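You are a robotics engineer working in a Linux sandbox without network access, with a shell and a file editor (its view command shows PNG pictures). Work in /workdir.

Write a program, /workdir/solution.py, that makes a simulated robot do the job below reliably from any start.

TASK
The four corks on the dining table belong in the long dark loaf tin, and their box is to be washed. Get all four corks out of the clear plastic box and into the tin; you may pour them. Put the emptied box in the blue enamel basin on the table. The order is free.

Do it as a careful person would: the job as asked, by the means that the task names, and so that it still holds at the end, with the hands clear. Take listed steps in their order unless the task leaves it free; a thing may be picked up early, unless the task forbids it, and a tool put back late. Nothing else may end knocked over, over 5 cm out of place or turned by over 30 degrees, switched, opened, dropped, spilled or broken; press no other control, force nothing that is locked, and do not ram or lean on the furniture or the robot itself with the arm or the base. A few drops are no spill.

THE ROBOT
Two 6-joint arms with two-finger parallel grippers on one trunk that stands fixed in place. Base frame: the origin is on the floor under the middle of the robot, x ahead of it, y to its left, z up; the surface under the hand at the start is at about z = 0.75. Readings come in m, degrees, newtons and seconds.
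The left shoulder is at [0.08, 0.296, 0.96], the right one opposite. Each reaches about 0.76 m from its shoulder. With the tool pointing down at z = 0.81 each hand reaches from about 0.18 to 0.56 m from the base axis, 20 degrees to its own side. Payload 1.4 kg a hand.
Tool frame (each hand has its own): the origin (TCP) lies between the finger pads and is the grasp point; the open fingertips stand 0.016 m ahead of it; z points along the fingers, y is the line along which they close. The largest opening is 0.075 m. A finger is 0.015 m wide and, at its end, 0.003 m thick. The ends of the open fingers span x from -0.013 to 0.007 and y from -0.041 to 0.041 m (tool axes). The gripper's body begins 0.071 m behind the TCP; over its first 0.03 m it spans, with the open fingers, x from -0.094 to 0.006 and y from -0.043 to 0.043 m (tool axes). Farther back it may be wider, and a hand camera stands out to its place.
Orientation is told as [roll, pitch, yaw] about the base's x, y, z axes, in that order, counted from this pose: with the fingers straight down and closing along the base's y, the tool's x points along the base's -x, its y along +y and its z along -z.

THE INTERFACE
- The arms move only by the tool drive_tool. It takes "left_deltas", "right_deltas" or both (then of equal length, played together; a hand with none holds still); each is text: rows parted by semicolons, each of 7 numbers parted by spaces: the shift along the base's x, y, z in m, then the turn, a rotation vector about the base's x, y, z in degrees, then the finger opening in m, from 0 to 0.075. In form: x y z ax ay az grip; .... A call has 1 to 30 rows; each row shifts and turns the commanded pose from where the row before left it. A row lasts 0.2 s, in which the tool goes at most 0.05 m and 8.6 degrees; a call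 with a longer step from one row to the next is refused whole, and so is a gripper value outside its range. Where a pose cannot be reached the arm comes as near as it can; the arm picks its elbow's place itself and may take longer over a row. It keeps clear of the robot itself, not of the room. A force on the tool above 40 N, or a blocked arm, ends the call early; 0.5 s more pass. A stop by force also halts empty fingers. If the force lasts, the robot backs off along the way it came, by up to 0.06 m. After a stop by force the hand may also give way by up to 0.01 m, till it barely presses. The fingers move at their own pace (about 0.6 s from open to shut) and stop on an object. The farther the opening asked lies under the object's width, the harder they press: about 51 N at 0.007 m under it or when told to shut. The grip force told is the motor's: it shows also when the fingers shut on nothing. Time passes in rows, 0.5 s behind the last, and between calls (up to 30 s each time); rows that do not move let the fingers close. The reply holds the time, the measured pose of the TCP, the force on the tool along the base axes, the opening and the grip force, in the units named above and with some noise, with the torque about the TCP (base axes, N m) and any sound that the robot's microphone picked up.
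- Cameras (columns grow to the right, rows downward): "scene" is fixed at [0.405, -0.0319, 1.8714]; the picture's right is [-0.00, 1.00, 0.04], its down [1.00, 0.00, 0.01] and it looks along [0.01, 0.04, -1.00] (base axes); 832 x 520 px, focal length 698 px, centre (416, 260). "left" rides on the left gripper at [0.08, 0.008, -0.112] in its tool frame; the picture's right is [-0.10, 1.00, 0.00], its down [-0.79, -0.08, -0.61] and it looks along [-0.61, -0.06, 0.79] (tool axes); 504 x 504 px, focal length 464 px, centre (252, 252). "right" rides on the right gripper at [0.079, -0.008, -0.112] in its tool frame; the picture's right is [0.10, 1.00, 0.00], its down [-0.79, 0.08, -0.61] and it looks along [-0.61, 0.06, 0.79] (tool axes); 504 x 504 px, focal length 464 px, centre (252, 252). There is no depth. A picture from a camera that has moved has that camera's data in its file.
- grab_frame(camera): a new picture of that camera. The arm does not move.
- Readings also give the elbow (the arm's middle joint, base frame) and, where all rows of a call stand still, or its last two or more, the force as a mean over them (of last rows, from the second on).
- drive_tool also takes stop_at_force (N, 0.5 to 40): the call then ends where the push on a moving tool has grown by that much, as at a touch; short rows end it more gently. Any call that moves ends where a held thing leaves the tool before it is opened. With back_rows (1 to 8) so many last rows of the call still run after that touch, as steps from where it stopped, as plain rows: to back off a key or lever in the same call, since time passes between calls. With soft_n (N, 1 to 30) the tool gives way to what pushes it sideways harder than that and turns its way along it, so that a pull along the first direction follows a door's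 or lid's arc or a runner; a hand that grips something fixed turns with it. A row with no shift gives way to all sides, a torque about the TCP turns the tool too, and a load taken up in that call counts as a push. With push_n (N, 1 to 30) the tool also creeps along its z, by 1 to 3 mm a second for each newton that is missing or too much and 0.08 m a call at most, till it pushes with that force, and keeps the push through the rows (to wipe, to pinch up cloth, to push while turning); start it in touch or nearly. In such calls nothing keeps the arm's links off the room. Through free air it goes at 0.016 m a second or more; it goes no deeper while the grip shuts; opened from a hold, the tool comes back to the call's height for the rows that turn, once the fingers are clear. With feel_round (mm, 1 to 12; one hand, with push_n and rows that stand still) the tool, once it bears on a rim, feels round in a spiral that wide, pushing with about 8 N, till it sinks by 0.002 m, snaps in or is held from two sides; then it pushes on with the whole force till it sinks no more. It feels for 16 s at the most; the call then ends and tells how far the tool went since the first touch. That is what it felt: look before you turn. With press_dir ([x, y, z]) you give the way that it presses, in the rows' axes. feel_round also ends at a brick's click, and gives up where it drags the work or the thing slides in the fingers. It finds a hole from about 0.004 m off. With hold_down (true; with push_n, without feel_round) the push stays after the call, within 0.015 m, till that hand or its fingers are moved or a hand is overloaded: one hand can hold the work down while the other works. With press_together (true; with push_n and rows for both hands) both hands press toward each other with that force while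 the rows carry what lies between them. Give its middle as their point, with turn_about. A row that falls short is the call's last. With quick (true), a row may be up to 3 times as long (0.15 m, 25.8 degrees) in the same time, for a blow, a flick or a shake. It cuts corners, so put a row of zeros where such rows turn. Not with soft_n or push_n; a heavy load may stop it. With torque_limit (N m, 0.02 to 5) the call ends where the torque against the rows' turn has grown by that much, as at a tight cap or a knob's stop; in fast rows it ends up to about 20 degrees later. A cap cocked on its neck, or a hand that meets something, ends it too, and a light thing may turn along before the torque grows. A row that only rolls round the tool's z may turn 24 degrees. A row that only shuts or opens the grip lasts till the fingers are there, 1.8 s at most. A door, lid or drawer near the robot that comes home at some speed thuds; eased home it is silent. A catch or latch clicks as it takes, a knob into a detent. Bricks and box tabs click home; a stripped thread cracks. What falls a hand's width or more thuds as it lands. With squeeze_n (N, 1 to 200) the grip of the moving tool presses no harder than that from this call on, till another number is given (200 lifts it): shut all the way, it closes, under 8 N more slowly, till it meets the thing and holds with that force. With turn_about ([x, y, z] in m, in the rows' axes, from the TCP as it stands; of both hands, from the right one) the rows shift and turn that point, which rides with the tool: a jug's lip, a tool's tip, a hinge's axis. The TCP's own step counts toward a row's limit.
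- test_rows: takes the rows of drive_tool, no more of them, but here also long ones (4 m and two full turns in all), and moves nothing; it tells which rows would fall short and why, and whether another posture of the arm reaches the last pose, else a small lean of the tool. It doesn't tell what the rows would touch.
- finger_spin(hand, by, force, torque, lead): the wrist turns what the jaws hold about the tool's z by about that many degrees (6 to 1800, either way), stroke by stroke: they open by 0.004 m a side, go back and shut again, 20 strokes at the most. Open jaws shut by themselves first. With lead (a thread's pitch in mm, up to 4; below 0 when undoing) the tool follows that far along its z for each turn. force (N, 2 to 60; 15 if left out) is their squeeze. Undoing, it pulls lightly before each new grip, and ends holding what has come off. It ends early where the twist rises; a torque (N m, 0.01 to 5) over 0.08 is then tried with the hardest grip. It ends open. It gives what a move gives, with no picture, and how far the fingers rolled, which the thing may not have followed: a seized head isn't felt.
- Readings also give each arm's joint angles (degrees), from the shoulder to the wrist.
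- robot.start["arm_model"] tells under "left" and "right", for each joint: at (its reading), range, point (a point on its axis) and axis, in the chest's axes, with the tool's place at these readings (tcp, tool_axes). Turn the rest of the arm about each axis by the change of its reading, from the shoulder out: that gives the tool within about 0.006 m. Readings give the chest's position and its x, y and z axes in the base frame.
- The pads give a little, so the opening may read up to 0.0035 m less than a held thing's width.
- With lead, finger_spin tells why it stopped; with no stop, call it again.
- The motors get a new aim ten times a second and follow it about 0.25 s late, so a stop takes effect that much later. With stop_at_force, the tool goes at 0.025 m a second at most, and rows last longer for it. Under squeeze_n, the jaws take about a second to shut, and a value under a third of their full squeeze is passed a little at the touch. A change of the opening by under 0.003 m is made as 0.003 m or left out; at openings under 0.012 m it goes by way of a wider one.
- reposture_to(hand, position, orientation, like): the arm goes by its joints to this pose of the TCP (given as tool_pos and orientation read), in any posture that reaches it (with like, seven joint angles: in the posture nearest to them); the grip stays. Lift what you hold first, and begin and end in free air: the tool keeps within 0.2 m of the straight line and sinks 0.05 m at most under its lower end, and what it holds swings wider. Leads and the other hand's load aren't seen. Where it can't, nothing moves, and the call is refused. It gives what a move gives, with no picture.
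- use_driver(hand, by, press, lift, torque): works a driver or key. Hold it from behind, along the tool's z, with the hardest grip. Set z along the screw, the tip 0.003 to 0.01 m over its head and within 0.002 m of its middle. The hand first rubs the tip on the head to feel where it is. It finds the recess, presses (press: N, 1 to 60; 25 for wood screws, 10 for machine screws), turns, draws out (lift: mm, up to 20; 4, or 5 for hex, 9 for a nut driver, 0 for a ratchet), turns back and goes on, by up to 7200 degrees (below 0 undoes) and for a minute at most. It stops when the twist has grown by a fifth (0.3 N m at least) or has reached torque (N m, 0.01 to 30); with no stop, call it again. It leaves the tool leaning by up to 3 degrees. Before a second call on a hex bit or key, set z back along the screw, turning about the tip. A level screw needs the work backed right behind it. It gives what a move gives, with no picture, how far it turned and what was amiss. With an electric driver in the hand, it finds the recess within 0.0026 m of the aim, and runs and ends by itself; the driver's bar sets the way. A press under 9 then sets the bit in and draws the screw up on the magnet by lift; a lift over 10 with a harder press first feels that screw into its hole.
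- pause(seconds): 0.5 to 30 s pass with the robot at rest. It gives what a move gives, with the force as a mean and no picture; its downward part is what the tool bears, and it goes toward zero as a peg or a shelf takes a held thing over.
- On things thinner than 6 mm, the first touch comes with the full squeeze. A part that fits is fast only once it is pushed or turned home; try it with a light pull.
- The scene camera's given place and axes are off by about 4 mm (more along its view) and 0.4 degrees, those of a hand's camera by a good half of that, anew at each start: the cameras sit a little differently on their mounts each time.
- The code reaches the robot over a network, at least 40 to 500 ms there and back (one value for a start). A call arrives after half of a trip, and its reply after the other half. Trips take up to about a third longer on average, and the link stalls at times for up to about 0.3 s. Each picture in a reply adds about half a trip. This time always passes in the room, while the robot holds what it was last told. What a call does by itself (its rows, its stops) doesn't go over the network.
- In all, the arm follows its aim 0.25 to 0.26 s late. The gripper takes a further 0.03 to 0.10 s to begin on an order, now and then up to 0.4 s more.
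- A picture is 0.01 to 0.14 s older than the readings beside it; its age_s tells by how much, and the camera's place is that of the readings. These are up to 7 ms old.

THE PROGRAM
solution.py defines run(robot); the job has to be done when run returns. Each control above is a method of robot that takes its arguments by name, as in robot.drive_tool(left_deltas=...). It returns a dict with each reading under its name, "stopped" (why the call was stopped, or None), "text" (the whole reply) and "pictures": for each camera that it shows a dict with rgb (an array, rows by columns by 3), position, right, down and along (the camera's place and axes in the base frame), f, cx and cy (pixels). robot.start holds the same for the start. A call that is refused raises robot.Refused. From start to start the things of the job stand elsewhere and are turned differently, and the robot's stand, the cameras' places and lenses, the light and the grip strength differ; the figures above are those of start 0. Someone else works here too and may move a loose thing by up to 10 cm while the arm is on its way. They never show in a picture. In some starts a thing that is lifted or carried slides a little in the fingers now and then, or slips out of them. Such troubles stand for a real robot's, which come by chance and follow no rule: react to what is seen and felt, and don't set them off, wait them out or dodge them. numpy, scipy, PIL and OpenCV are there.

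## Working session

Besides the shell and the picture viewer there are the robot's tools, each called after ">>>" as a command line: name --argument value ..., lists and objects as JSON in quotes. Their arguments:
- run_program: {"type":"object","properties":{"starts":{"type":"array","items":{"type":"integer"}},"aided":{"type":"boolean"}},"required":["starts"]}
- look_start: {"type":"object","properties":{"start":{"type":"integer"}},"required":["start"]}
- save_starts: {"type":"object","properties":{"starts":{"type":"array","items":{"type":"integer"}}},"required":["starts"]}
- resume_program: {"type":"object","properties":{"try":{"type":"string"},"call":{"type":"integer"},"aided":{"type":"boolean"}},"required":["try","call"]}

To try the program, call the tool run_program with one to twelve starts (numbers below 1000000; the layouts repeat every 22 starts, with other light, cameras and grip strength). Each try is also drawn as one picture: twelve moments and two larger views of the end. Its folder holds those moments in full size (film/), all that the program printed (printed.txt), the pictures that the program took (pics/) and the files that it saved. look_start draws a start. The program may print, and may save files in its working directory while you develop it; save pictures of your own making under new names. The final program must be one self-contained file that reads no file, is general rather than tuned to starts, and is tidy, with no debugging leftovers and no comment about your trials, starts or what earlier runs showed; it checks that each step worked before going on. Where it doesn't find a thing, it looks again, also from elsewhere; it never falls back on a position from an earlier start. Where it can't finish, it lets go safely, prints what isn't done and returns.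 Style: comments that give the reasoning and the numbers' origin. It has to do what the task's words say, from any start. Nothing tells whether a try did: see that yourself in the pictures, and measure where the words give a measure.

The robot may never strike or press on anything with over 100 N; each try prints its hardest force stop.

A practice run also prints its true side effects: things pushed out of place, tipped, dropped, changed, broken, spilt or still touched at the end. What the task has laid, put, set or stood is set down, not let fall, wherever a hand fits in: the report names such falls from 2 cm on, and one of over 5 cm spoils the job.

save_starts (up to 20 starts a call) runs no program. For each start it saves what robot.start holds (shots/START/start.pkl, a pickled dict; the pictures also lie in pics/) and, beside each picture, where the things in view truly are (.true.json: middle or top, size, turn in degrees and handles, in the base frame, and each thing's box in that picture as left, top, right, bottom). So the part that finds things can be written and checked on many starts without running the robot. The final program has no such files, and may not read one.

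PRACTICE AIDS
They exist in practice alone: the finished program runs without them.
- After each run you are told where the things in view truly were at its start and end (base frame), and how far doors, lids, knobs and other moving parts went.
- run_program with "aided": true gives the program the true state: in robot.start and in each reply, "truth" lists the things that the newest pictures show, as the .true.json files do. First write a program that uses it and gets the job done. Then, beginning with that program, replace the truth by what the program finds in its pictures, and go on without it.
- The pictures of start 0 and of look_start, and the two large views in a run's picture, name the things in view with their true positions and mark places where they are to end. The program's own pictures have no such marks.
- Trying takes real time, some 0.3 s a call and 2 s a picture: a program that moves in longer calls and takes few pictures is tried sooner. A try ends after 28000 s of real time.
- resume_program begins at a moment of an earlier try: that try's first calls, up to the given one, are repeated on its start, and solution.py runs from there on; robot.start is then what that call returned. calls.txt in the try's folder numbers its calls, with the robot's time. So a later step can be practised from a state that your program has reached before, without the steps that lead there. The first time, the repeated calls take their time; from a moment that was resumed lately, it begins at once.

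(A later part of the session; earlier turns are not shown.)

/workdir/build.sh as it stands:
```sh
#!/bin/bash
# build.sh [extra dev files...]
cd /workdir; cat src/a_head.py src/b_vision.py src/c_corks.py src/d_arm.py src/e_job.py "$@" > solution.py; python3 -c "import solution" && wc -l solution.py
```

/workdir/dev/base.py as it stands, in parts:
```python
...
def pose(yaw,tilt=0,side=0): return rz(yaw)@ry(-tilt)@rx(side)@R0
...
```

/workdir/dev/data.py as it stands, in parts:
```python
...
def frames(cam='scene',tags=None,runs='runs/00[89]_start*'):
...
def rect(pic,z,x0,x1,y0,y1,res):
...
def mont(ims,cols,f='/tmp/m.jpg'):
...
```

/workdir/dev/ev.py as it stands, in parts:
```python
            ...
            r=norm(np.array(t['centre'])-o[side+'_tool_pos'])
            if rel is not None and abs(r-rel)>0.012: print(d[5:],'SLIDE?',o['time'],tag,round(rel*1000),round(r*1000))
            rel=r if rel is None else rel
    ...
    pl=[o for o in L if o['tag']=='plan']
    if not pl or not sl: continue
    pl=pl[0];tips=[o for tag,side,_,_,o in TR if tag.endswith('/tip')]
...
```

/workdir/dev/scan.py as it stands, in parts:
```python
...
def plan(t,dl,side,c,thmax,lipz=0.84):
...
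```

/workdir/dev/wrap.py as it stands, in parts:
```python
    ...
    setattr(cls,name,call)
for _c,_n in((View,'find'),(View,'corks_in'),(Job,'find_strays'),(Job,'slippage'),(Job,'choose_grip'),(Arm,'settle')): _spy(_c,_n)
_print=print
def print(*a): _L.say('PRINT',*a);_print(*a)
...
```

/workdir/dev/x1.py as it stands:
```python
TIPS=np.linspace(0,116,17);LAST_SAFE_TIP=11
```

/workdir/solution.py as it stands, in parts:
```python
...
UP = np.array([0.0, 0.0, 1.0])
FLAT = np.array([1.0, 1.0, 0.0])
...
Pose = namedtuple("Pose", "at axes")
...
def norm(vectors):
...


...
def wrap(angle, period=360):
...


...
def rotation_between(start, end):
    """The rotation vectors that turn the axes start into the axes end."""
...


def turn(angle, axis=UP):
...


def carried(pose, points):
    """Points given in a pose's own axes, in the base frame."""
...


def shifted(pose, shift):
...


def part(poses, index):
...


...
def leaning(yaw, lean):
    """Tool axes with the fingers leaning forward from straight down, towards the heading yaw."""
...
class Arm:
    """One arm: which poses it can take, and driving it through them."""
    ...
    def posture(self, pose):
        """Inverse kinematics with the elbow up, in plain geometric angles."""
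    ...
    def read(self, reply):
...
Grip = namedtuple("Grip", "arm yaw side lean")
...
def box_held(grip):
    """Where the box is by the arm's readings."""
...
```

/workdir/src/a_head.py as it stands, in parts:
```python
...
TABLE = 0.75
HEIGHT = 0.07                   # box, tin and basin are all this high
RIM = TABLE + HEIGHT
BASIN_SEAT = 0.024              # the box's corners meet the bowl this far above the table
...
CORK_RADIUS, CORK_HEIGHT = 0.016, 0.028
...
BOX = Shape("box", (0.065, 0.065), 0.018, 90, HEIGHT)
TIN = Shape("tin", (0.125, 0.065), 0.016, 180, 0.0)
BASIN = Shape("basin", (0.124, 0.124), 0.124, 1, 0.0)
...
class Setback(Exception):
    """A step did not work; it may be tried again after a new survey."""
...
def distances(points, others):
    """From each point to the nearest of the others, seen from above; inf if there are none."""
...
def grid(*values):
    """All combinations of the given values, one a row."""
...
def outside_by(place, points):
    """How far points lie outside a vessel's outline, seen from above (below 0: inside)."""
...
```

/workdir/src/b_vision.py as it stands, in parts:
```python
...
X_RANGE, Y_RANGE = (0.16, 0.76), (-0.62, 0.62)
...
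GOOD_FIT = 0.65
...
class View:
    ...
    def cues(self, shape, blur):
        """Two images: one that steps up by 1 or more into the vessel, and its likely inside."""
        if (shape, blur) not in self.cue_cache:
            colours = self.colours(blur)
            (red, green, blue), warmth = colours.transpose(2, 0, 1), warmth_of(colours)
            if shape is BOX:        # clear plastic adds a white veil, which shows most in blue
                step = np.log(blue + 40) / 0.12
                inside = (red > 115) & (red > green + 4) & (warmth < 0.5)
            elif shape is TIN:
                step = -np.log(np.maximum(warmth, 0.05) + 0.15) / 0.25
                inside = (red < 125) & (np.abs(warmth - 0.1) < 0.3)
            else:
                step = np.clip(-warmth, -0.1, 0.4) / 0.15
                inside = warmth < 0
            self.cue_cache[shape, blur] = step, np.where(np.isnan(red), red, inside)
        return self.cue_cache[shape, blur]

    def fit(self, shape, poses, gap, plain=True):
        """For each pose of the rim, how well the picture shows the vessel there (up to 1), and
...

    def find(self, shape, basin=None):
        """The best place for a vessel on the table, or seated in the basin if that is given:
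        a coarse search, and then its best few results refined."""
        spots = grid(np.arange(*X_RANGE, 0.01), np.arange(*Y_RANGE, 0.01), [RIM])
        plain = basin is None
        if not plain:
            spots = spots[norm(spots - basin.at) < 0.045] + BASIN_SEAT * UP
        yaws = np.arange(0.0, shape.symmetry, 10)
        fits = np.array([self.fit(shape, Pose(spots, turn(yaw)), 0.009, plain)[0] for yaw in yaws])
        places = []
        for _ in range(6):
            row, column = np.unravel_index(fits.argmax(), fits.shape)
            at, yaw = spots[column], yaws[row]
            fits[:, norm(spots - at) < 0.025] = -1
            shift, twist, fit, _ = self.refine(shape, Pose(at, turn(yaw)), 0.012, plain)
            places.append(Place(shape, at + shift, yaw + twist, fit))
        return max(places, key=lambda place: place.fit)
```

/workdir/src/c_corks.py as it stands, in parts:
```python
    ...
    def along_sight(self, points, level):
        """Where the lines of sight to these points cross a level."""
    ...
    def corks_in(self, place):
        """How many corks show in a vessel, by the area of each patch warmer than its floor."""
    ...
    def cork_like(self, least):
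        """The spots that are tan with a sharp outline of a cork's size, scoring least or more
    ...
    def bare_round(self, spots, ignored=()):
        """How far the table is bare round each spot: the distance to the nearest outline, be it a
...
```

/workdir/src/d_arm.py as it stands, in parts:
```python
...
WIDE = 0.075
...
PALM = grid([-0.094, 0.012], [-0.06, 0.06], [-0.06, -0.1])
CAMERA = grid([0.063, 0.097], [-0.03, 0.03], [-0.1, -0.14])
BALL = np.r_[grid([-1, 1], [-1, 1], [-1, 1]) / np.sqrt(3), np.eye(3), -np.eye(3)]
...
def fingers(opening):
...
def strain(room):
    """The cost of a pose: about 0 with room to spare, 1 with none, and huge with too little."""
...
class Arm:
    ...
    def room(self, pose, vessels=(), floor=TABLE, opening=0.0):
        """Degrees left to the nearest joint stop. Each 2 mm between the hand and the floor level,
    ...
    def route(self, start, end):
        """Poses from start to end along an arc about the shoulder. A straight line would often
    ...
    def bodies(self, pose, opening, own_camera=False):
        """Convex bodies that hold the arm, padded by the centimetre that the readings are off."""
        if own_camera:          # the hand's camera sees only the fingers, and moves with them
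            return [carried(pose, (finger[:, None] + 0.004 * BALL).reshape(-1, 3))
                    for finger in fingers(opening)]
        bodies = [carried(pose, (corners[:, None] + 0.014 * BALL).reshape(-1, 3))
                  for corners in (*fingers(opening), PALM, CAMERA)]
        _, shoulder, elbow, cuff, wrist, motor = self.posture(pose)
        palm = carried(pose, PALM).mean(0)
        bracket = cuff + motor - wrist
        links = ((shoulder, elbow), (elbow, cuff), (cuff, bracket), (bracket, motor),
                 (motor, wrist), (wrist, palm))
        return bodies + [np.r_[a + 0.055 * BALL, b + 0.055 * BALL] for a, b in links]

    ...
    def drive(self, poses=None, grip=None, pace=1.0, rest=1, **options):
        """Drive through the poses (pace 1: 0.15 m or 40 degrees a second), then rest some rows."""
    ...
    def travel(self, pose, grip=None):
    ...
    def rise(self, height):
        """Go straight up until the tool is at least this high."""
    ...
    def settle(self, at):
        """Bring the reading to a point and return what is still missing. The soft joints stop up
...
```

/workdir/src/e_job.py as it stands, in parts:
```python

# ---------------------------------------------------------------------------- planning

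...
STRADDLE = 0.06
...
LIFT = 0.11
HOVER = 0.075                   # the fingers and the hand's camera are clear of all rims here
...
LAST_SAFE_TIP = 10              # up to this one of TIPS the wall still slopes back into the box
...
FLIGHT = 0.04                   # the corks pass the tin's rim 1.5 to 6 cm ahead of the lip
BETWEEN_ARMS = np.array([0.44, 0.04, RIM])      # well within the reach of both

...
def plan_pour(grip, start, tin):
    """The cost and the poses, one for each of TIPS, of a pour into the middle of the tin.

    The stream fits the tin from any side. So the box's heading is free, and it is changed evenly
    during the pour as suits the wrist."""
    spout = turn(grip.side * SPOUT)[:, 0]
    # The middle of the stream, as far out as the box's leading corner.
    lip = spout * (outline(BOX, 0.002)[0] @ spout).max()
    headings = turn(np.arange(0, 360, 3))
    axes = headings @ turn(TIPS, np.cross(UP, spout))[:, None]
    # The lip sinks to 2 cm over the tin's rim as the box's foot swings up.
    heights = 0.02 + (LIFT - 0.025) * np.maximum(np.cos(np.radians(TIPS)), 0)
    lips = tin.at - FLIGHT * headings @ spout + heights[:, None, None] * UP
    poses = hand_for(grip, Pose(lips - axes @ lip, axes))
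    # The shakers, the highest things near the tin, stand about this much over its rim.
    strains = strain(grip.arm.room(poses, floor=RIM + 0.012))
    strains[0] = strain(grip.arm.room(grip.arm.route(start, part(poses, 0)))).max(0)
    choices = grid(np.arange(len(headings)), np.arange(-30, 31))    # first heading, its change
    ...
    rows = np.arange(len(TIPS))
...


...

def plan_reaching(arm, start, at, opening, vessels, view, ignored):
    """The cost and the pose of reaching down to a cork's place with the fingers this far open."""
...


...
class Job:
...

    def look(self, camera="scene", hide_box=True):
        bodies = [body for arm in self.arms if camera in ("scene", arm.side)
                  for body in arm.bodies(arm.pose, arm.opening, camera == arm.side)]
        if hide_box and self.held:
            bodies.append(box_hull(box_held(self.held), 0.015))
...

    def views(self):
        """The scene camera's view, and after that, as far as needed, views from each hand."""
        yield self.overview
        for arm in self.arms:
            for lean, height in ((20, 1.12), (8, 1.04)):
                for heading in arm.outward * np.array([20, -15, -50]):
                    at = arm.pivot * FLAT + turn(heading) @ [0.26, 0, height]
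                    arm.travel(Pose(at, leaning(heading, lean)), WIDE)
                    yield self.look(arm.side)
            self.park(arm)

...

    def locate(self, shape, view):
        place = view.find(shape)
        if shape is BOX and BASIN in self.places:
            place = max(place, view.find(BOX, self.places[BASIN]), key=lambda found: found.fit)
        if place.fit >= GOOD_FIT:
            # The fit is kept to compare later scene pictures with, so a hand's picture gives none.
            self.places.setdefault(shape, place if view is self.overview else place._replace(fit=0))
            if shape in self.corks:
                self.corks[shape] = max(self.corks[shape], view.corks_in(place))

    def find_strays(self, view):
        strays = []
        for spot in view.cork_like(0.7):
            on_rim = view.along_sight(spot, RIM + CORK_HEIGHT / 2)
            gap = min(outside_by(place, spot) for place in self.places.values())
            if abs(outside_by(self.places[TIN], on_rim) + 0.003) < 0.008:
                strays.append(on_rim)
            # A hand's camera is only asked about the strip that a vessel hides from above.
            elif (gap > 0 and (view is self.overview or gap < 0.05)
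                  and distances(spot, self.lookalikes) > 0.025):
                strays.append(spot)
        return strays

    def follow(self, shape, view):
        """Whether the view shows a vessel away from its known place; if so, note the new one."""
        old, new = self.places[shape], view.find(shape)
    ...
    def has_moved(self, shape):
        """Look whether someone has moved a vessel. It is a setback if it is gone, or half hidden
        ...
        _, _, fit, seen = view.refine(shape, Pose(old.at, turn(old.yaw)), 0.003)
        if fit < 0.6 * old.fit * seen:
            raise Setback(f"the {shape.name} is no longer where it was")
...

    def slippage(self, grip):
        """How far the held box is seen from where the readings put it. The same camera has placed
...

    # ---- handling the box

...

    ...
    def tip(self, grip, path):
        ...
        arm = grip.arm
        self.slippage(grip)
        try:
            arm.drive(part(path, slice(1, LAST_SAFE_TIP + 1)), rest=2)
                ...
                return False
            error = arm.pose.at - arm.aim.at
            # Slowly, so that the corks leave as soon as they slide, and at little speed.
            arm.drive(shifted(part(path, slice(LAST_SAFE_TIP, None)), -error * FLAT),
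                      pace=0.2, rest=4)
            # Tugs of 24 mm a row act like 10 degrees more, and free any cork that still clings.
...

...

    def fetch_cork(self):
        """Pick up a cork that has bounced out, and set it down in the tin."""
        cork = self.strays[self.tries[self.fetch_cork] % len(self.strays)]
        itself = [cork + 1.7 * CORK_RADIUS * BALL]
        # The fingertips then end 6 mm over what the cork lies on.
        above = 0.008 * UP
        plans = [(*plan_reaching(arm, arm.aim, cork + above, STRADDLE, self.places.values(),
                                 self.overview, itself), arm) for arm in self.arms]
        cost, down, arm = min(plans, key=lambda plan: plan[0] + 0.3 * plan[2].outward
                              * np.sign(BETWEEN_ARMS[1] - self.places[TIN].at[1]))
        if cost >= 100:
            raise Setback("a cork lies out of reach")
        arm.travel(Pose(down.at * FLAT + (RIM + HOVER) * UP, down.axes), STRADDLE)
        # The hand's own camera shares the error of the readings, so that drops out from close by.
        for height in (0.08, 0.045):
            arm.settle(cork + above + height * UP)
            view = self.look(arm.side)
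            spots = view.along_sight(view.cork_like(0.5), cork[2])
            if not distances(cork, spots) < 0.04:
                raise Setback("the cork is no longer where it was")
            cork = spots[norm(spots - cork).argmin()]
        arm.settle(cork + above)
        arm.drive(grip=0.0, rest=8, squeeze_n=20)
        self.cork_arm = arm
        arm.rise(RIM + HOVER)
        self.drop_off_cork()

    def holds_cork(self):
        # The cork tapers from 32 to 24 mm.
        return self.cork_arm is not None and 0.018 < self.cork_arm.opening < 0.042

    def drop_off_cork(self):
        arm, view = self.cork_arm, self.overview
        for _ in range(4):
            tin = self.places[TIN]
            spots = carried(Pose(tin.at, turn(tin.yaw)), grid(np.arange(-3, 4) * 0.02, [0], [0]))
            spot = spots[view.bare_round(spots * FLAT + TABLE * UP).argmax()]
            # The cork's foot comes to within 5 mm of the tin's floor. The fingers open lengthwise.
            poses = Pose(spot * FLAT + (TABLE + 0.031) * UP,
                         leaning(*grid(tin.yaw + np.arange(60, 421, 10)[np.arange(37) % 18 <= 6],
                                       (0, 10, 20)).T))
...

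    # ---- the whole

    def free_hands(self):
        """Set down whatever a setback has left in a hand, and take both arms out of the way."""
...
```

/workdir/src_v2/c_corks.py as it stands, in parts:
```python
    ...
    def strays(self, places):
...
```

View /tmp/m.jpg

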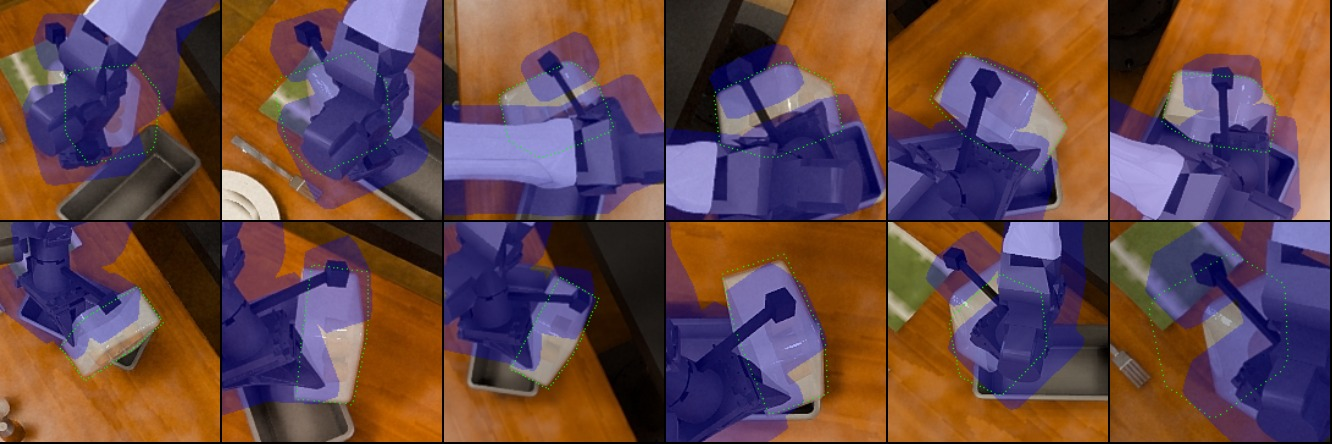

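```bash
cd /workdir && cat > dev/t14.py <<'E'
import pickle,sys,time,glob
sys.path[:0]=['dev','.']
from solution import *
np.set_printoptions(precision=0,suppress=True,linewidth=200)
class Rb: start=pickle.load(open('shots/3/start.pkl','rb'))
arms=[Arm(Rb,'right'),Arm(Rb,'left')]
def P(o,n):
    t=[t for t in o.get('truth',[]) if t['name']==n];return t[0] if t else None
for d in sorted(glob.glob(sys.argv[1])):
    L=pickle.load(open(d+'/log.pkl','rb'));TR=pickle.load(open(d+'/tr.pkl','rb'))
    k=max(i for i,o in enumerate(L) if o['tag']=='plan');pl=L[k];g=Grip(arms[pl['grip'][0]=='left'],*pl['grip'][1:]);a=g.arm;path=Pose(*pl['path'])
    T=[x[4] for x in TR if x[0].endswith('/tip')][-4:];ax=path.axes[-1]@leaning(0,g.lean).T;F=ax[:,2]*FLAT;F/=norm(F);M=np.array([F,np.cross(UP,F),UP]);out=[]
    for o,i in(([x[4] for x in TR if x[0].endswith('pour/travel')][-1],0),(T[0],10),(T[1],16)):
        a.read(o);b=box_held(g);out+=[M@(a.pose.at-path.at[i])*1000,M@(np.array(P(o,'food box')['centre'])-(b.at-.035*b.axes[:,2]))*1000,'|']
    print(d[-3:],a.side[0],'%2d'%g.side,*out,'rot',M@rotation_between(path.axes[-1],a.pose.axes),'J',np.delete(T[1][a.side+'_joint angles'],2)-(a.signs*a.posture(part(path,16)).joints+a.zeros))
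E
python3 dev/t14.py 'runs/014_start*'
```

```text
200 r  1 [-0.  1. -2.] [-3.  4.  5.] | [ 76.  -3. -22.] [ 5. -2.  7.] | [-3.  0. -1.] [ 5. -3.  7.] | rot [-0. -1. -1.] J [-0. -1.  0. -1. -1. -0.]
201 r  1 [-0.  2.  0.] [ 4. -4. -9.] | [ 75.  -5. -21.] [-6. -1. -5.] | [-3. -2.  0.] [-7. -1. -5.] | rot [ 0. -1. -0.] J [-0. -1.  0. -1. -1. -1.]
202 r -1 [-5. -3. -9.] [-0. -1.  8.] | [ 76.   3. -21.] [ 0.  0. -6.] | [-1. -2.  0.] [ 1. -0. -6.] | rot [ 0. -1.  0.] J [ 0. -1.  1. -1.  1.  0.]
203 r -1 [-1. -0. -6.] [ 9.  4. -3.] | [ 73.  -2. -22.] [ -7.   4. -14.] | [-4. -3. -0.] [ -7.   3. -14.] | rot [ 0. -1.  0.] J [ 0. -1.  2. -1.  0.  0.]
204 r -1 [-3.  1. -7.] [-13.   2. -14.] | [ 73.  -1. -24.] [-6. -6. -3.] | [-4. -1. -2.] [-6. -6. -2.] | rot [ 0. -1.  1.] J [ 0. -1.  1. -2.  1.  1.]
205 r -1 [-1. -2. -0.] [10.  7. 11.] | [ 75.   5. -21.] [  4.   8. -10.] | [-2.  2.  1.] [  4.   8. -10.] | rot [ 0. -1.  0.] J [ 0. -1.  0. -1.  1.  1.]
206 r -1 [-1. -2. -1.] [  8.   6. -10.] | [ 74.   4. -22.] [-0. 11.  4.] | [-5.  1.  0.] [ 0. 11.  4.] | rot [ 0. -2.  1.] J [ 1. -1.  1. -2.  1.  1.]
207 r -1 [-4. -0. -7.] [ 8. -3.  8.] | [ 75.   4. -22.] [10.  2. -3.] | [-3. -0. -1.] [10.  3. -2.] | rot [ 0. -1.  0.] J [ 0. -1.  1. -2.  1.  1.]
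208 r -1 [-1.  1. -6.] [-7. -4.  8.] | [ 74.  -1. -22.] [  2.  -7. -14.] | [-3. -2. -0.] [  2.  -7. -15.] | rot [-0. -1.  1.] J [ 0. -1.  0. -1.  1.  0.]
209 r -1 [-2. -1. -3.] [-5. -2.  3.] | [ 76.   2. -23.] [-0. -2. -6.] | [-2. -1. -3.] [-1. -3. -7.] | rot [ 0. -1.  1.] J [ 0. -0.  1. -1.  1. -0.]
210 r  1 [-1.  0. -4.] [ 18. -14.   9.] | [ 78. -13. -14.] [-13.  -5. -27.] | [ 0. -5.  4.] [-15.  -4. -26.] | rot [-1. -1.  0.] J [-0. -1. -1. -1.  1. -1.]
211 r  1 [-2. -2. -4.] [-4.  9.  2.] | [ 76.  -5. -21.] [11. 10. -2.] | [-1. -1.  1.] [11. 10. -3.] | rot [-1. -2. -1.] J [-0. -1. -0. -1. -1. -0.]
```

```bash
cd /workdir && cat > dev/t15.py <<'E'
import pickle,sys,time,glob
import numpy as np
np.set_printoptions(precision=0,suppress=True,linewidth=200)
def P(o,n='food box'):
    t=[t for t in o.get('truth',[]) if t['name']==n];return t[0] if t else None
for d in sorted(glob.glob(sys.argv[1])):
    TR=pickle.load(open(d+'/tr.pkl','rb'));out=[];prev=None
    for i,(tag,side,_,_,o) in enumerate(TR):
        t=P(o);w=o[side+'_grip_width']
        if not t or not 0.001<w<0.006: continue
        r=(np.array(t['centre'])-o[side+'_tool_pos'])*1000
        if t['tilt']<45: out.append('%d'%t['tilt'])
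        if tag.endswith('pour/travel'): prev=r
        if tag.endswith('/tip') and t['tilt']<45 and prev is not None: out.append(str(r-prev))
    print(d[5:],*out)
E
python3 dev/t15.py 'runs/01[024]_start*' | cut -c1-150
```

```text
010_start102 0 3 2 2 [ 0. -1. -1.] 1 1 1 0 2 2 1 1
010_start106 0 2 2 2 [-0.  0. -1.] 1 1 1 2 2 1 1 1
010_start107 0 2 2 1 [-0. -1. -1.] 0 0 6 4 8 8 8
010_start109 1 4 4 5 [ 1. -3.  1.] 6 6 7 2 2 2 2 2
010_start11 1 3 2 1 [ 0. -1. -0.] 2 1 1 2 4 4 3 2
010_start12 3 2 4 4 [-1.  0.  1.] 2 2 3 0 1 5 5 5
012_start108 0 2 2 2 [ 0.  1. -1.] 2 2 2 1 3 5 7 [ 2. -1. -2.] 6 6 6 1 0 1 1 2
014_start200 0 3 5 5 [-0.  0. -1.] 4 4 4 2 4 3 1 1
014_start201 0 3 5 5 [ 1.  0. -1.] 2 1 1 4 6 4 3 3
014_start202 3 5 3 2 [ 0. -2. -1.] 3 3 3 1 4 3 1 1
014_start203 0 2 1 2 [ 2. -0. -0.] 3 3 4 3 1 1 1 3
014_start204 2 6 9 10 [ 1. -1. -1.] 7 7 6 0 2 2 2 2
014_start205 1 5 3 5 [ 1. -0. -0.] 5 4 3 3 1 2 3 3
014_start206 2 7 6 6 [ 0. -1. -1.] 6 4 3 0 2 2 1 1
014_start207 5 7 6 5 [ 0. -1. -1.] 6 5 5 0 2 3 2 2
014_start208 4 6 3 3 [0. 1. 0.] 5 5 5 2 2 3 2 3
014_start209 1 3 2 1 [ 0. -1. -1.] 2 1 1 1 3 1 0 [ 1. -0. -1.] 2 2 2 0 2 2 1 0 1 4 4 5 [ 2. -1. -1.] 6 8 9 2 3 1 1 [ 1. -1. -1.] 2 2 2 1 3 0 3 [ 4. -2
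014_start210 3 5 3 2 [ 0.  0. -1.] 4 3 3 2 2 4 4 4
014_start211 0 2 2 2 [ 1.  3. -2.] 5 5 6 1 2 2 2 2
```

```bash
cd /workdir && python3 - <<'E'
def sub(f,a,b):
    s=open(f).read();assert s.count(a)==1,(f,a,s.count(a));open(f,'w').write(s.replace(a,b))
j='src/e_job.py'
s=open(j).read();a=s.index('    def slippage(');b=s.index('    # ---- handling the box');open(j,'w').write(s[:a]+s[b:])
sub(j,'''        self.slippage(grip)
        try:''','''        try:''')
sub(j,'''                self.slippage(grip)
''','')
sub(j,'def look(self, camera="scene", hide_box=True):','def look(self, camera="scene"):')
sub(j,'if hide_box and self.held:','if self.held:')
sub(j,'''        if fit < 0.6 * old.fit * seen:''','''        # A mere scrap of outline between the arm's parts proves nothing either way.
        if seen > 0.1 and fit < 0.6 * old.fit * seen:''')
sub(j,'''            error = arm.pose.at - arm.aim.at
            # Slowly, so that the corks leave as soon as they slide, and at little speed.
            arm.drive(shifted(part(path, slice(LAST_SAFE_TIP, None)), -error * FLAT),
                      pace=0.2, rest=4)''','''            # Slowly, so that the corks leave as soon as they slide, and at little speed.
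            arm.drive(shifted(part(path, slice(LAST_SAFE_TIP, None)), arm.aim.at - arm.pose.at),
                      pace=0.2, rest=4)''')
sub(j,'''    # The lip sinks to 2 cm over the tin's rim as the box's foot swings up.
    heights = 0.02 + (LIFT - 0.025) *''','''    # The lip sinks towards the tin's rim as the box's foot swings up; sag takes up to 2 cm more.
    heights = 0.024 + (LIFT - 0.029) *''')
sub('src/b_vision.py','''                inside = warmth < 0
''','''                inside = warmth < 0.25      # blue, or grey where the box sits in it
''')
sub('src/d_arm.py','''        if own_camera:          # the hand's camera sees only the fingers, and moves with them
            return [carried(pose, (finger[:, None] + 0.004 * BALL).reshape(-1, 3))
                    for finger in fingers(opening)]''','''        if own_camera:          # the hand's camera sees only the hand, and moves with it
            return [carried(pose, (corners[:, None] + 0.004 * BALL).reshape(-1, 3))
                    for corners in (*fingers(opening), PALM)]''')
sub('dev/wrap.py',"(Job,'slippage'),","")
sub('dev/ev.py',"    if not pl or not sl: continue","    sl=sl or [[0]*5]\n    if not pl: continue")
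sub('dev/ev.py',">0.012: print(d[5:],'SLIDE?'",">0.022: print(d[5:],'SLIDE?'")
E
./build.sh; cat > dev/t16.py <<'E'
import pickle,sys
sys.path[:0]=['dev','.']
from solution import *
class Rb: start=pickle.load(open('shots/3/start.pkl','rb'))
a=Arm(Rb,'right');print(a.pivot)
for lean in(0,10,20,30):
  print('lean',lean)
  for h in(0.98,1.02,1.06,1.10,1.14):
    print(h,*['%4.0f'%a.room(Pose(a.pivot*FLAT+turn(20)@[r,0,h],leaning(20,lean))) for r in(0.18,0.22,0.26,0.3,0.35,0.4,0.45)])
E
python3 dev/t16.py
```

```text
959 solution.py
[ 0.06   -0.2998  0.96  ]
lean 0
0.98   12   13   12   10    6   -4  -17
1.02    3    3    3    1   -5  -24  -21
1.06   -6   -6   -7  -10  -19  -27  -24
1.1  -16  -16  -18  -23  -34  -30  -27
1.14  -27  -28  -33  -41  -37  -33  -30
lean 10
0.98   18   21   22   21   19   14    2
1.02    9   12   13   12    9    3  -15
1.06    1    3    3    2   -2  -15  -17
1.1   -8   -7   -7   -9  -17  -23  -20
1.14  -18  -18  -19  -25  -30  -26  -23
lean 20
0.98    6   25   31   32   32   29   23
1.02    6   20   22   23   23   19   12
1.06    6   11   13   14   13    8  -15
1.1   -0    2    4    4    2   -7  -15
1.14  -10   -7   -7   -8  -15  -19  -15
lean 30
0.98   -5   14   32   44   45   44   41
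1.02   -5   14   32   35   36   35   31
1.06   -5   14   24   26   27   25   21
1.1   -5   12   15   16   17   14    5
1.14   -5    3    5    6    5   -1  -15
```

```bash
cd /workdir && python3 - <<'E'
def sub(f,a,b):
    s=open(f).read();assert s.count(a)==1,(f,a,s.count(a));open(f,'w').write(s.replace(a,b))
sub('src/e_job.py','''            for lean, height in ((20, 1.12), (8, 1.04)):
                for heading in arm.outward * np.array([20, -15, -50]):
                    at = arm.pivot * FLAT + turn(heading) @ [0.26, 0, height]
                    arm.travel(Pose(at, leaning(heading, lean)), WIDE)
                    yield self.look(arm.side)
''','''            # As high as the wrist can point the camera down from: in and back out, nearer.
            for reach, inward in ((0.33, -15), (0.33, 15), (0.33, 45), (0.22, 35), (0.22, 0)):
                heading = -inward * arm.outward
                at = arm.pivot * FLAT + turn(heading) @ [reach, 0, 1.02]
                arm.travel(Pose(at, leaning(heading, 10)), WIDE)
                yield self.look(arm.side)
''')
E
cat > dev/x3.py <<'E'
def devrun(r):
    j=Job(r);j.free_hands();j.overview=j.look()
    for v in j.views():
        _print(*['%s(%.0f,%.0f|%.0f) %.2f n%d'%(p.shape.name,*p.at[:2]*1000,p.yaw,p.fit,v.corks_in(p)) for p in(v.find(s) for s in(BASIN,TIN,BOX)) if p.fit>.55])
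E
./build.sh dev/wrap.py dev/x3.py
```

```text
1012 solution.py
```

>>> run_program --starts '[205,210]' --aided true

```text
start 205: the program ran to its end; ended at 62 s after 25 calls; force stops 0; side effects: none; picture: runs/015_start205/film.png
truly, at the start (base frame, m): cork middle [0.55, 0.06, 0.768], turned 90.0 degrees; loaf tin middle [0.46, -0.287, 0.785], turned 177.0 degrees; cork middle [0.55, 0.12, 0.768], turned 90.0 degrees; cork middle [0.49, 0.06, 0.768], turned 90.0 degrees; cork middle [0.49, 0.12, 0.768], turned 90.0 degrees; food box middle [0.52, 0.09, 0.785], turned 90.0 degrees; enamel basin middle [0.54, 0.35, 0.786], turned 90.0 degrees
truly, at the end (base frame, m): cork middle [0.55, 0.06, 0.768], turned 90.0 degrees; loaf tin middle [0.46, -0.287, 0.785], turned 177.0 degrees; cork middle [0.55, 0.12, 0.768], turned 90.0 degrees; cork middle [0.49, 0.06, 0.768], turned 90.0 degrees; cork middle [0.49, 0.12, 0.768], turned 90.0 degrees; food box middle [0.52, 0.09, 0.785], turned 90.0 degrees; enamel basin middle [0.54, 0.35, 0.786], turned 90.0 degrees; napkin middle [0.46, -0.5, 0.752], its own corners [[0.536, -0.577, 0.751], [0.537, -0.57, 0.752], [0.531, -0.572, 0.753], [0.53, -0.573, 0.754]], 26% lying open
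basin(538,349|0) 0.97 n5 tin(456,-288|-2) 0.99 n0 box(518,91|0) 0.96 n4
tin(467,-285|-0) 0.65 n0 box(447,-263|84) 0.56 n0
tin(476,-276|-0) 0.84 n0 box(444,-240|12) 0.56 n2
box(577,448|66) 0.59 n0
box(526,135|4) 0.64 n0
tin(480,-278|0) 0.76 n0 box(442,-256|88) 0.67 n0
basin(557,353|0) 0.64 n4
basin(527,342|0) 0.58 n4


basin(549,352|0) 0.65 n6

start 210: the program ran to its end; ended at 57 s after 25 calls; force stops 0; side effects: none; picture: runs/015_start210/film.png
truly, at the start (base frame, m): cork middle [0.45, 0.06, 0.768], turned 90.0 degrees; loaf tin middle [0.316, -0.163, 0.785], turned 128.0 degrees; cork middle [0.45, 0.12, 0.768], turned 90.0 degrees; cork middle [0.39, 0.06, 0.768], turned 90.0 degrees; cork middle [0.39, 0.12, 0.768], turned 90.0 degrees; food box middle [0.42, 0.09, 0.785], turned 90.0 degrees; enamel basin middle [0.44, 0.35, 0.786], turned 90.0 degrees; napkin middle [0.36, -0.5, 0.752], its own corners [[0.436, -0.577, 0.751], [0.437, -0.57, 0.752], [0.431, -0.572, 0.753], [0.43, -0.573, 0.754]], 26% lying open; fork middle [0.5, -0.48, 0.752], turned 90.0 degrees; salt shaker middle [0.6, -0.22, 0.792], turned 90.0 degrees; supper plate middle [0.65, -0.48, 0.761], turned 90.0 degrees
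truly, at the end (base frame, m): cork middle [0.45, 0.06, 0.768], turned 90.0 degrees; loaf tin middle [0.316, -0.163, 0.785], turned 128.0 degrees; cork middle [0.45, 0.12, 0.768], turned 90.0 degrees; cork middle [0.39, 0.06, 0.768], turned 90.0 degrees; cork middle [0.39, 0.12, 0.768], turned 90.0 degrees; food box middle [0.42, 0.09, 0.785], turned 90.0 degrees; enamel basin middle [0.44, 0.35, 0.786], turned 90.0 degrees; napkin middle [0.36, -0.5, 0.752], its own corners [[0.436, -0.577, 0.751], [0.437, -0.57, 0.752], [0.431, -0.572, 0.753], [0.43, -0.573, 0.754]], 26% lying open; fork middle [0.5, -0.48, 0.752], turned 90.0 degrees
basin(438,338|0) 0.99 n5 tin(312,-173|128) 1.00 n0 box(416,78|0) 1.00 n4
box(451,-355|38) 0.62 n2

box(424,104|5) 1.00 n3
tin(325,-162|132) 0.84 n0 box(417,99|2) 0.88 n2
tin(305,-171|133) 0.69 n0
basin(402,331|0) 0.73 n3
basin(400,358|0) 0.57 n1 box(393,105|2) 0.59 n4
tin(313,-126|130) 0.62 n0
```

```bash
cd /workdir && cat > dev/t12.py <<'E'
import sys;sys.path.insert(0,'dev')
from data import *
ims=[]
for cam in('right','left'):
    ims+=[cv2.resize(np.array(f[2]['rgb']),(200,200),interpolation=cv2.INTER_AREA) for f in frames(cam,None,'runs/015_start205')]
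mont(ims,5)
E
python3 dev/t12.py
```

```text
(no output)
```

View /tmp/m.jpg

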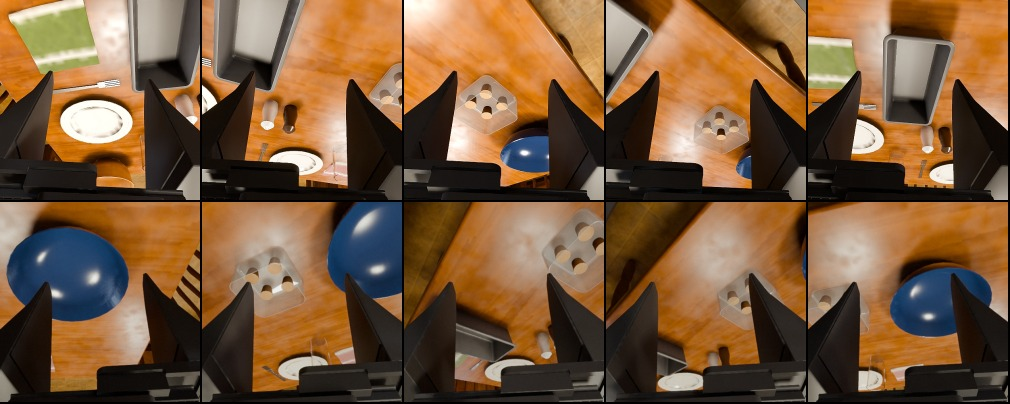

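```bash
cd /workdir && python3 - <<'E'
def sub(f,a,b):
    s=open(f).read();assert s.count(a)==1,(f,a,s.count(a));open(f,'w').write(s.replace(a,b))
def between(f,a,b,new):
    s=open(f).read();i=s.index(a);k=s.index(b,i);open(f,'w').write(s[:i]+new+s[k:])
j='src/e_job.py';v='src/b_vision.py'
between(v,'    def find(self','        yaws = ','''    def find(self, shape, near=None):
        """The best place for a vessel anywhere on the table, or else near and level with a point:
        a coarse search, and then its best few results refined."""
        plain = near is None
        spots = grid(np.arange(*X_RANGE, 0.01), np.arange(*Y_RANGE, 0.01), [RIM])
        if not plain:
            spots = near + grid(*[np.arange(-4, 5) * 0.01] * 2, [0])
''')
between(j,'    def locate(','    def find_strays','''    def locate(self, shape, view):
        """Note where a view shows a vessel that has not been found yet, and the corks in it."""
        place = view.find(shape)
        if shape is BOX and BASIN in self.places:
            seated = view.find(BOX, self.places[BASIN].at + BASIN_SEAT * UP)
            place = max(place, seated, key=lambda found: found.fit)
        # Seen at a slant, the gleaming end of the tin can pass for the box.
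        if place.fit < GOOD_FIT or (shape is BOX and TIN in self.places
                                    and outside_by(self.places[TIN], place.at) < 0):
            return
        if shape is TIN:        # each view may show corks that the others hide
            self.corks[TIN] = max(self.corks[TIN], view.corks_in(place))
        if shape in self.places:
            return
        if view is not self.overview:
            # A hand's camera is good to 4 cm. Told where to look, the scene camera does better
            # even with a poor fit. That fit is kept to compare its later pictures with.
            closer = self.overview.find(shape, place.at)
            view, place = ((self.overview, closer) if closer.fit > 0.45
                           else (view, place._replace(fit=0)))
        self.places[shape] = place
        if shape is BOX:
            self.corks[BOX] = view.corks_in(place)

''')
between(j,'def plan_reaching','# ------------------------------------------------------------------','''def plan_reaching(arm, start, spots, opening, vessels, view, ignored=()):
    """The cost and the pose of reaching down to the best of some spots, to take or leave a cork."""
    index, yaws, leans = grid(range(len(spots)), np.arange(-180, 180, 10), (0, 10, 20, 30)).T
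    down = Pose(spots[index], leaning(yaws, leans))
    over = Pose(down.at * FLAT + (RIM + HOVER) * UP, down.axes)
    # Things other than the vessels are known only by their outlines, and taken to be as high.
    hand = carried(down, np.concatenate([*fingers(opening), PALM, CAMERA, [[0, 0, 0]]]))
    aside = np.min([view.bare_round(hand, ignored),
                    *(np.abs(outside_by(place, hand)) for place in vessels)], 0)
    gaps = np.hypot(aside, np.maximum(hand[..., 2] - RIM, 0)).min(-1)
    costs = (strain(arm.room(down, floor=TABLE - 0.01, opening=opening))
             + strain(arm.room(arm.route(start, over))).max(0)
             + 3 * np.exp(-gaps / 0.01) + 0.005 * leans)
    return costs.min(), part(down, costs.argmin())


''')
between(j,'    def fetch_cork','    # ---- the whole','''    def fetch_cork(self):
        """Pick up a cork that has bounced out, and set it down in the tin."""
        cork = self.strays[self.tries[self.fetch_cork] % len(self.strays)]
        plans = []
        for arm in self.arms:
            cost, down = plan_reaching(arm, arm.aim, (cork + OVER_CORK)[None], STRADDLE,
                                       self.places.values(), self.overview,
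                                       ignored=[cork + 1.8 * CORK_RADIUS * BALL])
            over = Pose(down.at * FLAT + (RIM + HOVER) * UP, down.axes)
            plans.append((cost + self.plan_leaving(arm, over)[0], arm, over))
        cost, arm, over = min(plans, key=lambda plan: plan[0])
        if cost >= 100:
            raise Setback("a cork lies out of reach")
        arm.travel(over, STRADDLE)
        # The hand's own camera shares the error of the readings, so that drops out from close by.
        for height in (0.08, 0.04):
            arm.settle(cork + OVER_CORK + height * UP)
            view = self.look(arm.side)
            spots = view.along_sight(view.cork_like(0.5), cork[2])
            if distances(cork, spots) > 0.04:
                raise Setback("the cork is no longer where it was")
            cork = spots[norm(spots - cork).argmin()]
        arm.settle(cork + OVER_CORK)
        arm.drive(grip=0.0, rest=8, squeeze_n=20)
        self.cork_arm = arm
        arm.rise(RIM + HOVER)
        self.leave_cork()

    def holds_cork(self):
        # A cork measures 24 to 40 mm, as it happens to be gripped, and reads 2 mm less.
        return self.cork_arm is not None and 0.018 < self.cork_arm.opening < 0.042

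    def plan_leaving(self, arm, start):
        """The cost and pose of setting a cork down in a free part of the tin's floor."""
        tin = self.places[TIN]
        resting = tin.at + (0.004 + CORK_HEIGHT / 2 - HEIGHT) * UP + OVER_CORK
        spots = carried(Pose(resting, turn(tin.yaw)), grid(np.arange(-3, 4) * 0.02, [0], [0]))
        return plan_reaching(arm, start, spots, 0.045, [tin], self.overview)

    def leave_cork(self):
        arm = self.cork_arm
        for _ in range(4):
            if not self.holds_cork():
                raise Setback("the cork is not in the fingers")
            _, down = self.plan_leaving(arm, arm.aim)
            arm.travel(Pose(down.at * FLAT + (RIM + HOVER) * UP, down.axes))
            if not self.has_moved(TIN):
                break
        arm.settle(down.at)
        arm.drive(grip=0.045, rest=3)
        self.cork_arm = None
        arm.rise(RIM + HOVER)

''')
sub(j,'self.drop_off_cork()','self.leave_cork()')
sub(j,'''BETWEEN_ARMS =''','''OVER_CORK = 0.008 * UP          # from a cork's middle to the tool: the fingertips clear the table
BETWEEN_ARMS =''')
E
echo 'FLIGHT=-0.005' > dev/x1.py; ./build.sh dev/wrap.py dev/x1.py
```

```text
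1025 solution.py
```

>>> run_program --starts '[200,205,208,211]' --aided true

```text
start 200: the program ran to its end; ended at 108 s after 46 calls; force stops 0; side effects: none; picture: runs/016_start200/film.png
truly, at the start (base frame, m): cork middle [0.5, 0.01, 0.768], turned 90.0 degrees; loaf tin middle [0.383, -0.192, 0.785], turned -161.0 degrees; cork middle [0.5, 0.07, 0.768], turned 90.0 degrees; cork middle [0.44, 0.01, 0.768], turned 90.0 degrees; cork middle [0.44, 0.07, 0.768], turned 90.0 degrees; food box middle [0.47, 0.04, 0.785], turned 90.0 degrees; enamel basin middle [0.49, 0.3, 0.786], turned 90.0 degrees
truly, at the end (base frame, m): cork middle [0.386, -0.199, 0.768], turned 39.0 degrees; loaf tin middle [0.383, -0.192, 0.785], turned -161.0 degrees; cork middle [0.379, -0.162, 0.768], turned -97.0 degrees; cork middle [0.334, -0.237, 0.768], turned -56.0 degrees; cork middle [0.298, -0.034, 0.764], turned -49.0 degrees; food box middle [0.489, 0.293, 0.809], turned 91.0 degrees; enamel basin middle [0.49, 0.3, 0.786], turned 90.0 degrees; napkin middle [0.41, -0.55, 0.752], its own corners [[0.486, -0.627, 0.751], [0.487, -0.62, 0.752], [0.481, -0.622, 0.753], [0.48, -0.623, 0.754]], 26% lying open; fork middle [0.55, -0.53, 0.752], turned 90.0 degrees
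Done: the corks are in the tin and the box is in the basin.

start 205: the program ran to its end; ended at 110 s after 47 calls; force stops 0; side effects: none; picture: runs/016_start205/film.png
truly, at the start (base frame, m): cork middle [0.55, 0.06, 0.768], turned 90.0 degrees; loaf tin middle [0.46, -0.287, 0.785], turned 177.0 degrees; cork middle [0.55, 0.12, 0.768], turned 90.0 degrees; cork middle [0.49, 0.06, 0.768], turned 90.0 degrees; cork middle [0.49, 0.12, 0.768], turned 90.0 degrees; food box middle [0.52, 0.09, 0.785], turned 90.0 degrees; enamel basin middle [0.54, 0.35, 0.786], turned 90.0 degrees
truly, at the end (base frame, m): cork middle [0.415, -0.258, 0.768], turned 178.0 degrees; loaf tin middle [0.46, -0.287, 0.785], turned 177.0 degrees; cork middle [0.45, -0.27, 0.768], turned -173.0 degrees; cork middle [0.505, -0.3, 0.768], turned 39.0 degrees; cork middle [0.467, -0.453, 0.766], turned -159.0 degrees; food box middle [0.544, 0.344, 0.809], turned 116.0 degrees; enamel basin middle [0.54, 0.35, 0.786], turned 91.0 degrees; napkin middle [0.46, -0.5, 0.752], its own corners [[0.536, -0.577, 0.751], [0.537, -0.57, 0.752], [0.531, -0.572, 0.753], [0.53, -0.574, 0.754]], 26% lying open
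Giving up: neither hand can reach the box.
Not done: 3 of the 4 corks are seen in the tin; the box is not seen in the basin.

start 208: the program ran to its end; ended at 113 s after 48 calls; force stops 0; side effects: none; picture: runs/016_start208/film.png
truly, at the start (base frame, m): cork middle [0.5, 0.06, 0.768], turned 90.0 degrees; loaf tin middle [0.363, -0.153, 0.785], turned -122.0 degrees; cork middle [0.5, 0.12, 0.768], turned 90.0 degrees; cork middle [0.44, 0.06, 0.768], turned 90.0 degrees; cork middle [0.44, 0.12, 0.768], turned 90.0 degrees; food box middle [0.47, 0.09, 0.785], turned 90.0 degrees; enamel basin middle [0.49, 0.35, 0.786], turned 90.0 degrees
truly, at the end (base frame, m): cork middle [0.359, -0.222, 0.768], turned -57.0 degrees; loaf tin middle [0.363, -0.153, 0.785], turned -122.0 degrees; cork middle [0.29, -0.206, 0.768], turned 156.0 degrees; cork middle [0.317, -0.232, 0.768], turned 49.0 degrees; cork middle [0.334, -0.158, 0.768], turned -115.0 degrees; food box middle [0.495, 0.356, 0.809], turned 105.0 degrees; enamel basin middle [0.49, 0.35, 0.786], turned 90.0 degrees; napkin middle [0.41, -0.5, 0.752], its own corners [[0.486, -0.577, 0.751], [0.487, -0.57, 0.752], [0.482, -0.572, 0.753], [0.48, -0.573, 0.754]], 26% lying open; fork middle [0.55, -0.48, 0.752], turned 90.0 degrees
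Done: the corks are in the tin and the box is in the basin.

start 211: the program ran to its end; ended at 150 s after 66 calls; force stops 0; side effects: none; picture: runs/016_start211/film.png
truly, at the start (base frame, m): cork middle [0.5, 0.06, 0.768], turned 90.0 degrees; loaf tin middle [0.393, -0.139, 0.785], turned -96.0 degrees; cork middle [0.5, 0.12, 0.768], turned 90.0 degrees; cork middle [0.44, 0.06, 0.768], turned 90.0 degrees; cork middle [0.44, 0.12, 0.768], turned 90.0 degrees; food box middle [0.47, 0.09, 0.785], turned 90.0 degrees; enamel basin middle [0.49, 0.35, 0.786], turned 90.0 degrees
truly, at the end (base frame, m): cork middle [0.375, -0.05, 0.768], turned -121.0 degrees; loaf tin middle [0.393, -0.139, 0.785], turned -96.0 degrees; cork middle [0.366, -0.113, 0.768], turned -12.0 degrees; cork middle [0.39, -0.187, 0.768], turned -11.0 degrees; cork middle [0.423, -0.108, 0.768], turned 21.0 degrees; food box middle [0.496, 0.353, 0.809], turned 58.0 degrees; enamel basin middle [0.49, 0.35, 0.786], turned 90.0 degrees; napkin middle [0.41, -0.5, 0.752], its own corners [[0.486, -0.577, 0.751], [0.487, -0.57, 0.752], [0.481, -0.572, 0.753], [0.48, -0.573, 0.754]], 26% lying open; fork middle [0.55, -0.48, 0.752], turned 90.0 degrees
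Done: the corks are in the tin and the box is in the basin.
```

```bash
cd /workdir && grep -v '^        T' runs/016_start205/log.txt | tail -12 | cut -c1-120; grep -v '^        T' runs/016_start211/log.txt | sed -n '/find_strays/,$p' | tail -32 | grep -v 'find [bt]' | cut -c1-130; ./build.sh; cat > dev/t17.py <<'E'
import pickle,sys,glob
sys.path[:0]=['dev','.']
from solution import *
from data import *
ims=[]
for d in('200','205','211'):
    F=[f for f in frames('scene',('survey',),'runs/016_start'+d)];p=F[2][2];t=[x for x in F[2][3] if x['name']=='loaf tin'][0]['centre']
    ims.append(rect(p,0.77,t[0]-.17,t[0]+.17,t[1]-.2,t[1]+.2,0.0012))
ims+=[cv2.resize(np.array(f[2]['rgb']),(283,283),interpolation=cv2.INTER_AREA) for f in frames('right',None,'runs/016_start211')][:1]
mont(ims,4)
E
python3 dev/t17.py
```

```text
      pic 12 scene survey
      = find basin(537,349,820|0 fit 0.97)
      = find tin(456,-288,820|-2 fit 0.99)
      = corks_in 3
      = find box(545,360,820|26 fit 0.92)
      = find box(543,345,844|28 fit 0.90)
      = corks_in 0
      = find_strays [ 465 -455  764]
      = choose_grip None
      = choose_grip None
PRINT Giving up: neither hand can reach the box.
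PRINT Not done: 3 of the 4 corks are seen in the tin; the box is not seen in the basin.
      = corks_in 0
      = find_strays [354  22 764]
118.0 r fetch_cork/travel [354  21 897] F [-3.1, -4.3, -1.9] w 0.06   
119.6 r fetch_cork/settle [355  23 858] F [0.3, 0.2, 1.9] w 0.06   
120.6 r fetch_cork/settle [354  22 851] F [-0.2, -0.3, 1.3] w 0.06   
      = settle [0 0 1]
      pic 13 right fetch_cork
122.3 r fetch_cork/settle [352  18 813] F [0.0, 1.0, 2.3] w 0.06   
      = settle [ 1 -2 -1]
      pic 14 right fetch_cork
124.0 r fetch_cork/settle [356  21 772] F [-0.3, 0.5, 2.2] w 0.06   
      = settle [ 0  0 -1]
128.4 r fetch_cork [356  18 768] F [-0.1, -0.1, 0.8] w 0.0312   
130.7 r fetch_cork/rise [354  16 887] F [-0.3, 0.9, -1.8] w 0.0312   
135.6 r fetch_cork/leave_cork/travel [ 388 -188  894] F [3.3, 1.4, -0.4] w 0.0312   
      pic 15 scene fetch_cork/leave_cork/has_moved
139.0 r fetch_cork/leave_cork/settle [ 391 -189  783] F [0.9, 1.5, 2.3] w 0.0312   
140.1 r fetch_cork/leave_cork/settle [ 389 -190  776] F [-0.3, 0.3, 1.3] w 0.0312   
      = settle [0 0 0]
141.5 r fetch_cork/leave_cork [ 389 -190  776] F [-0.9, 0.0, 2.5] w 0.0451   
143.5 r fetch_cork/leave_cork/rise [ 385 -192  890] F [-0.8, 0.5, -1.9] w 0.0451   
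144.8 r free_hands/park/rise [ 386 -192  926] F [-0.5, -0.1, -3.4] w 0.0451   
149.6 r free_hands/park/travel [ 219 -490 1018] F [1.7, 0.1, -0.2] w 0.0451   
      pic 16 scene survey
      = corks_in 4
      = corks_in 0
PRINT Done: the corks are in the tin and the box is in the basin.
976 solution.py
```

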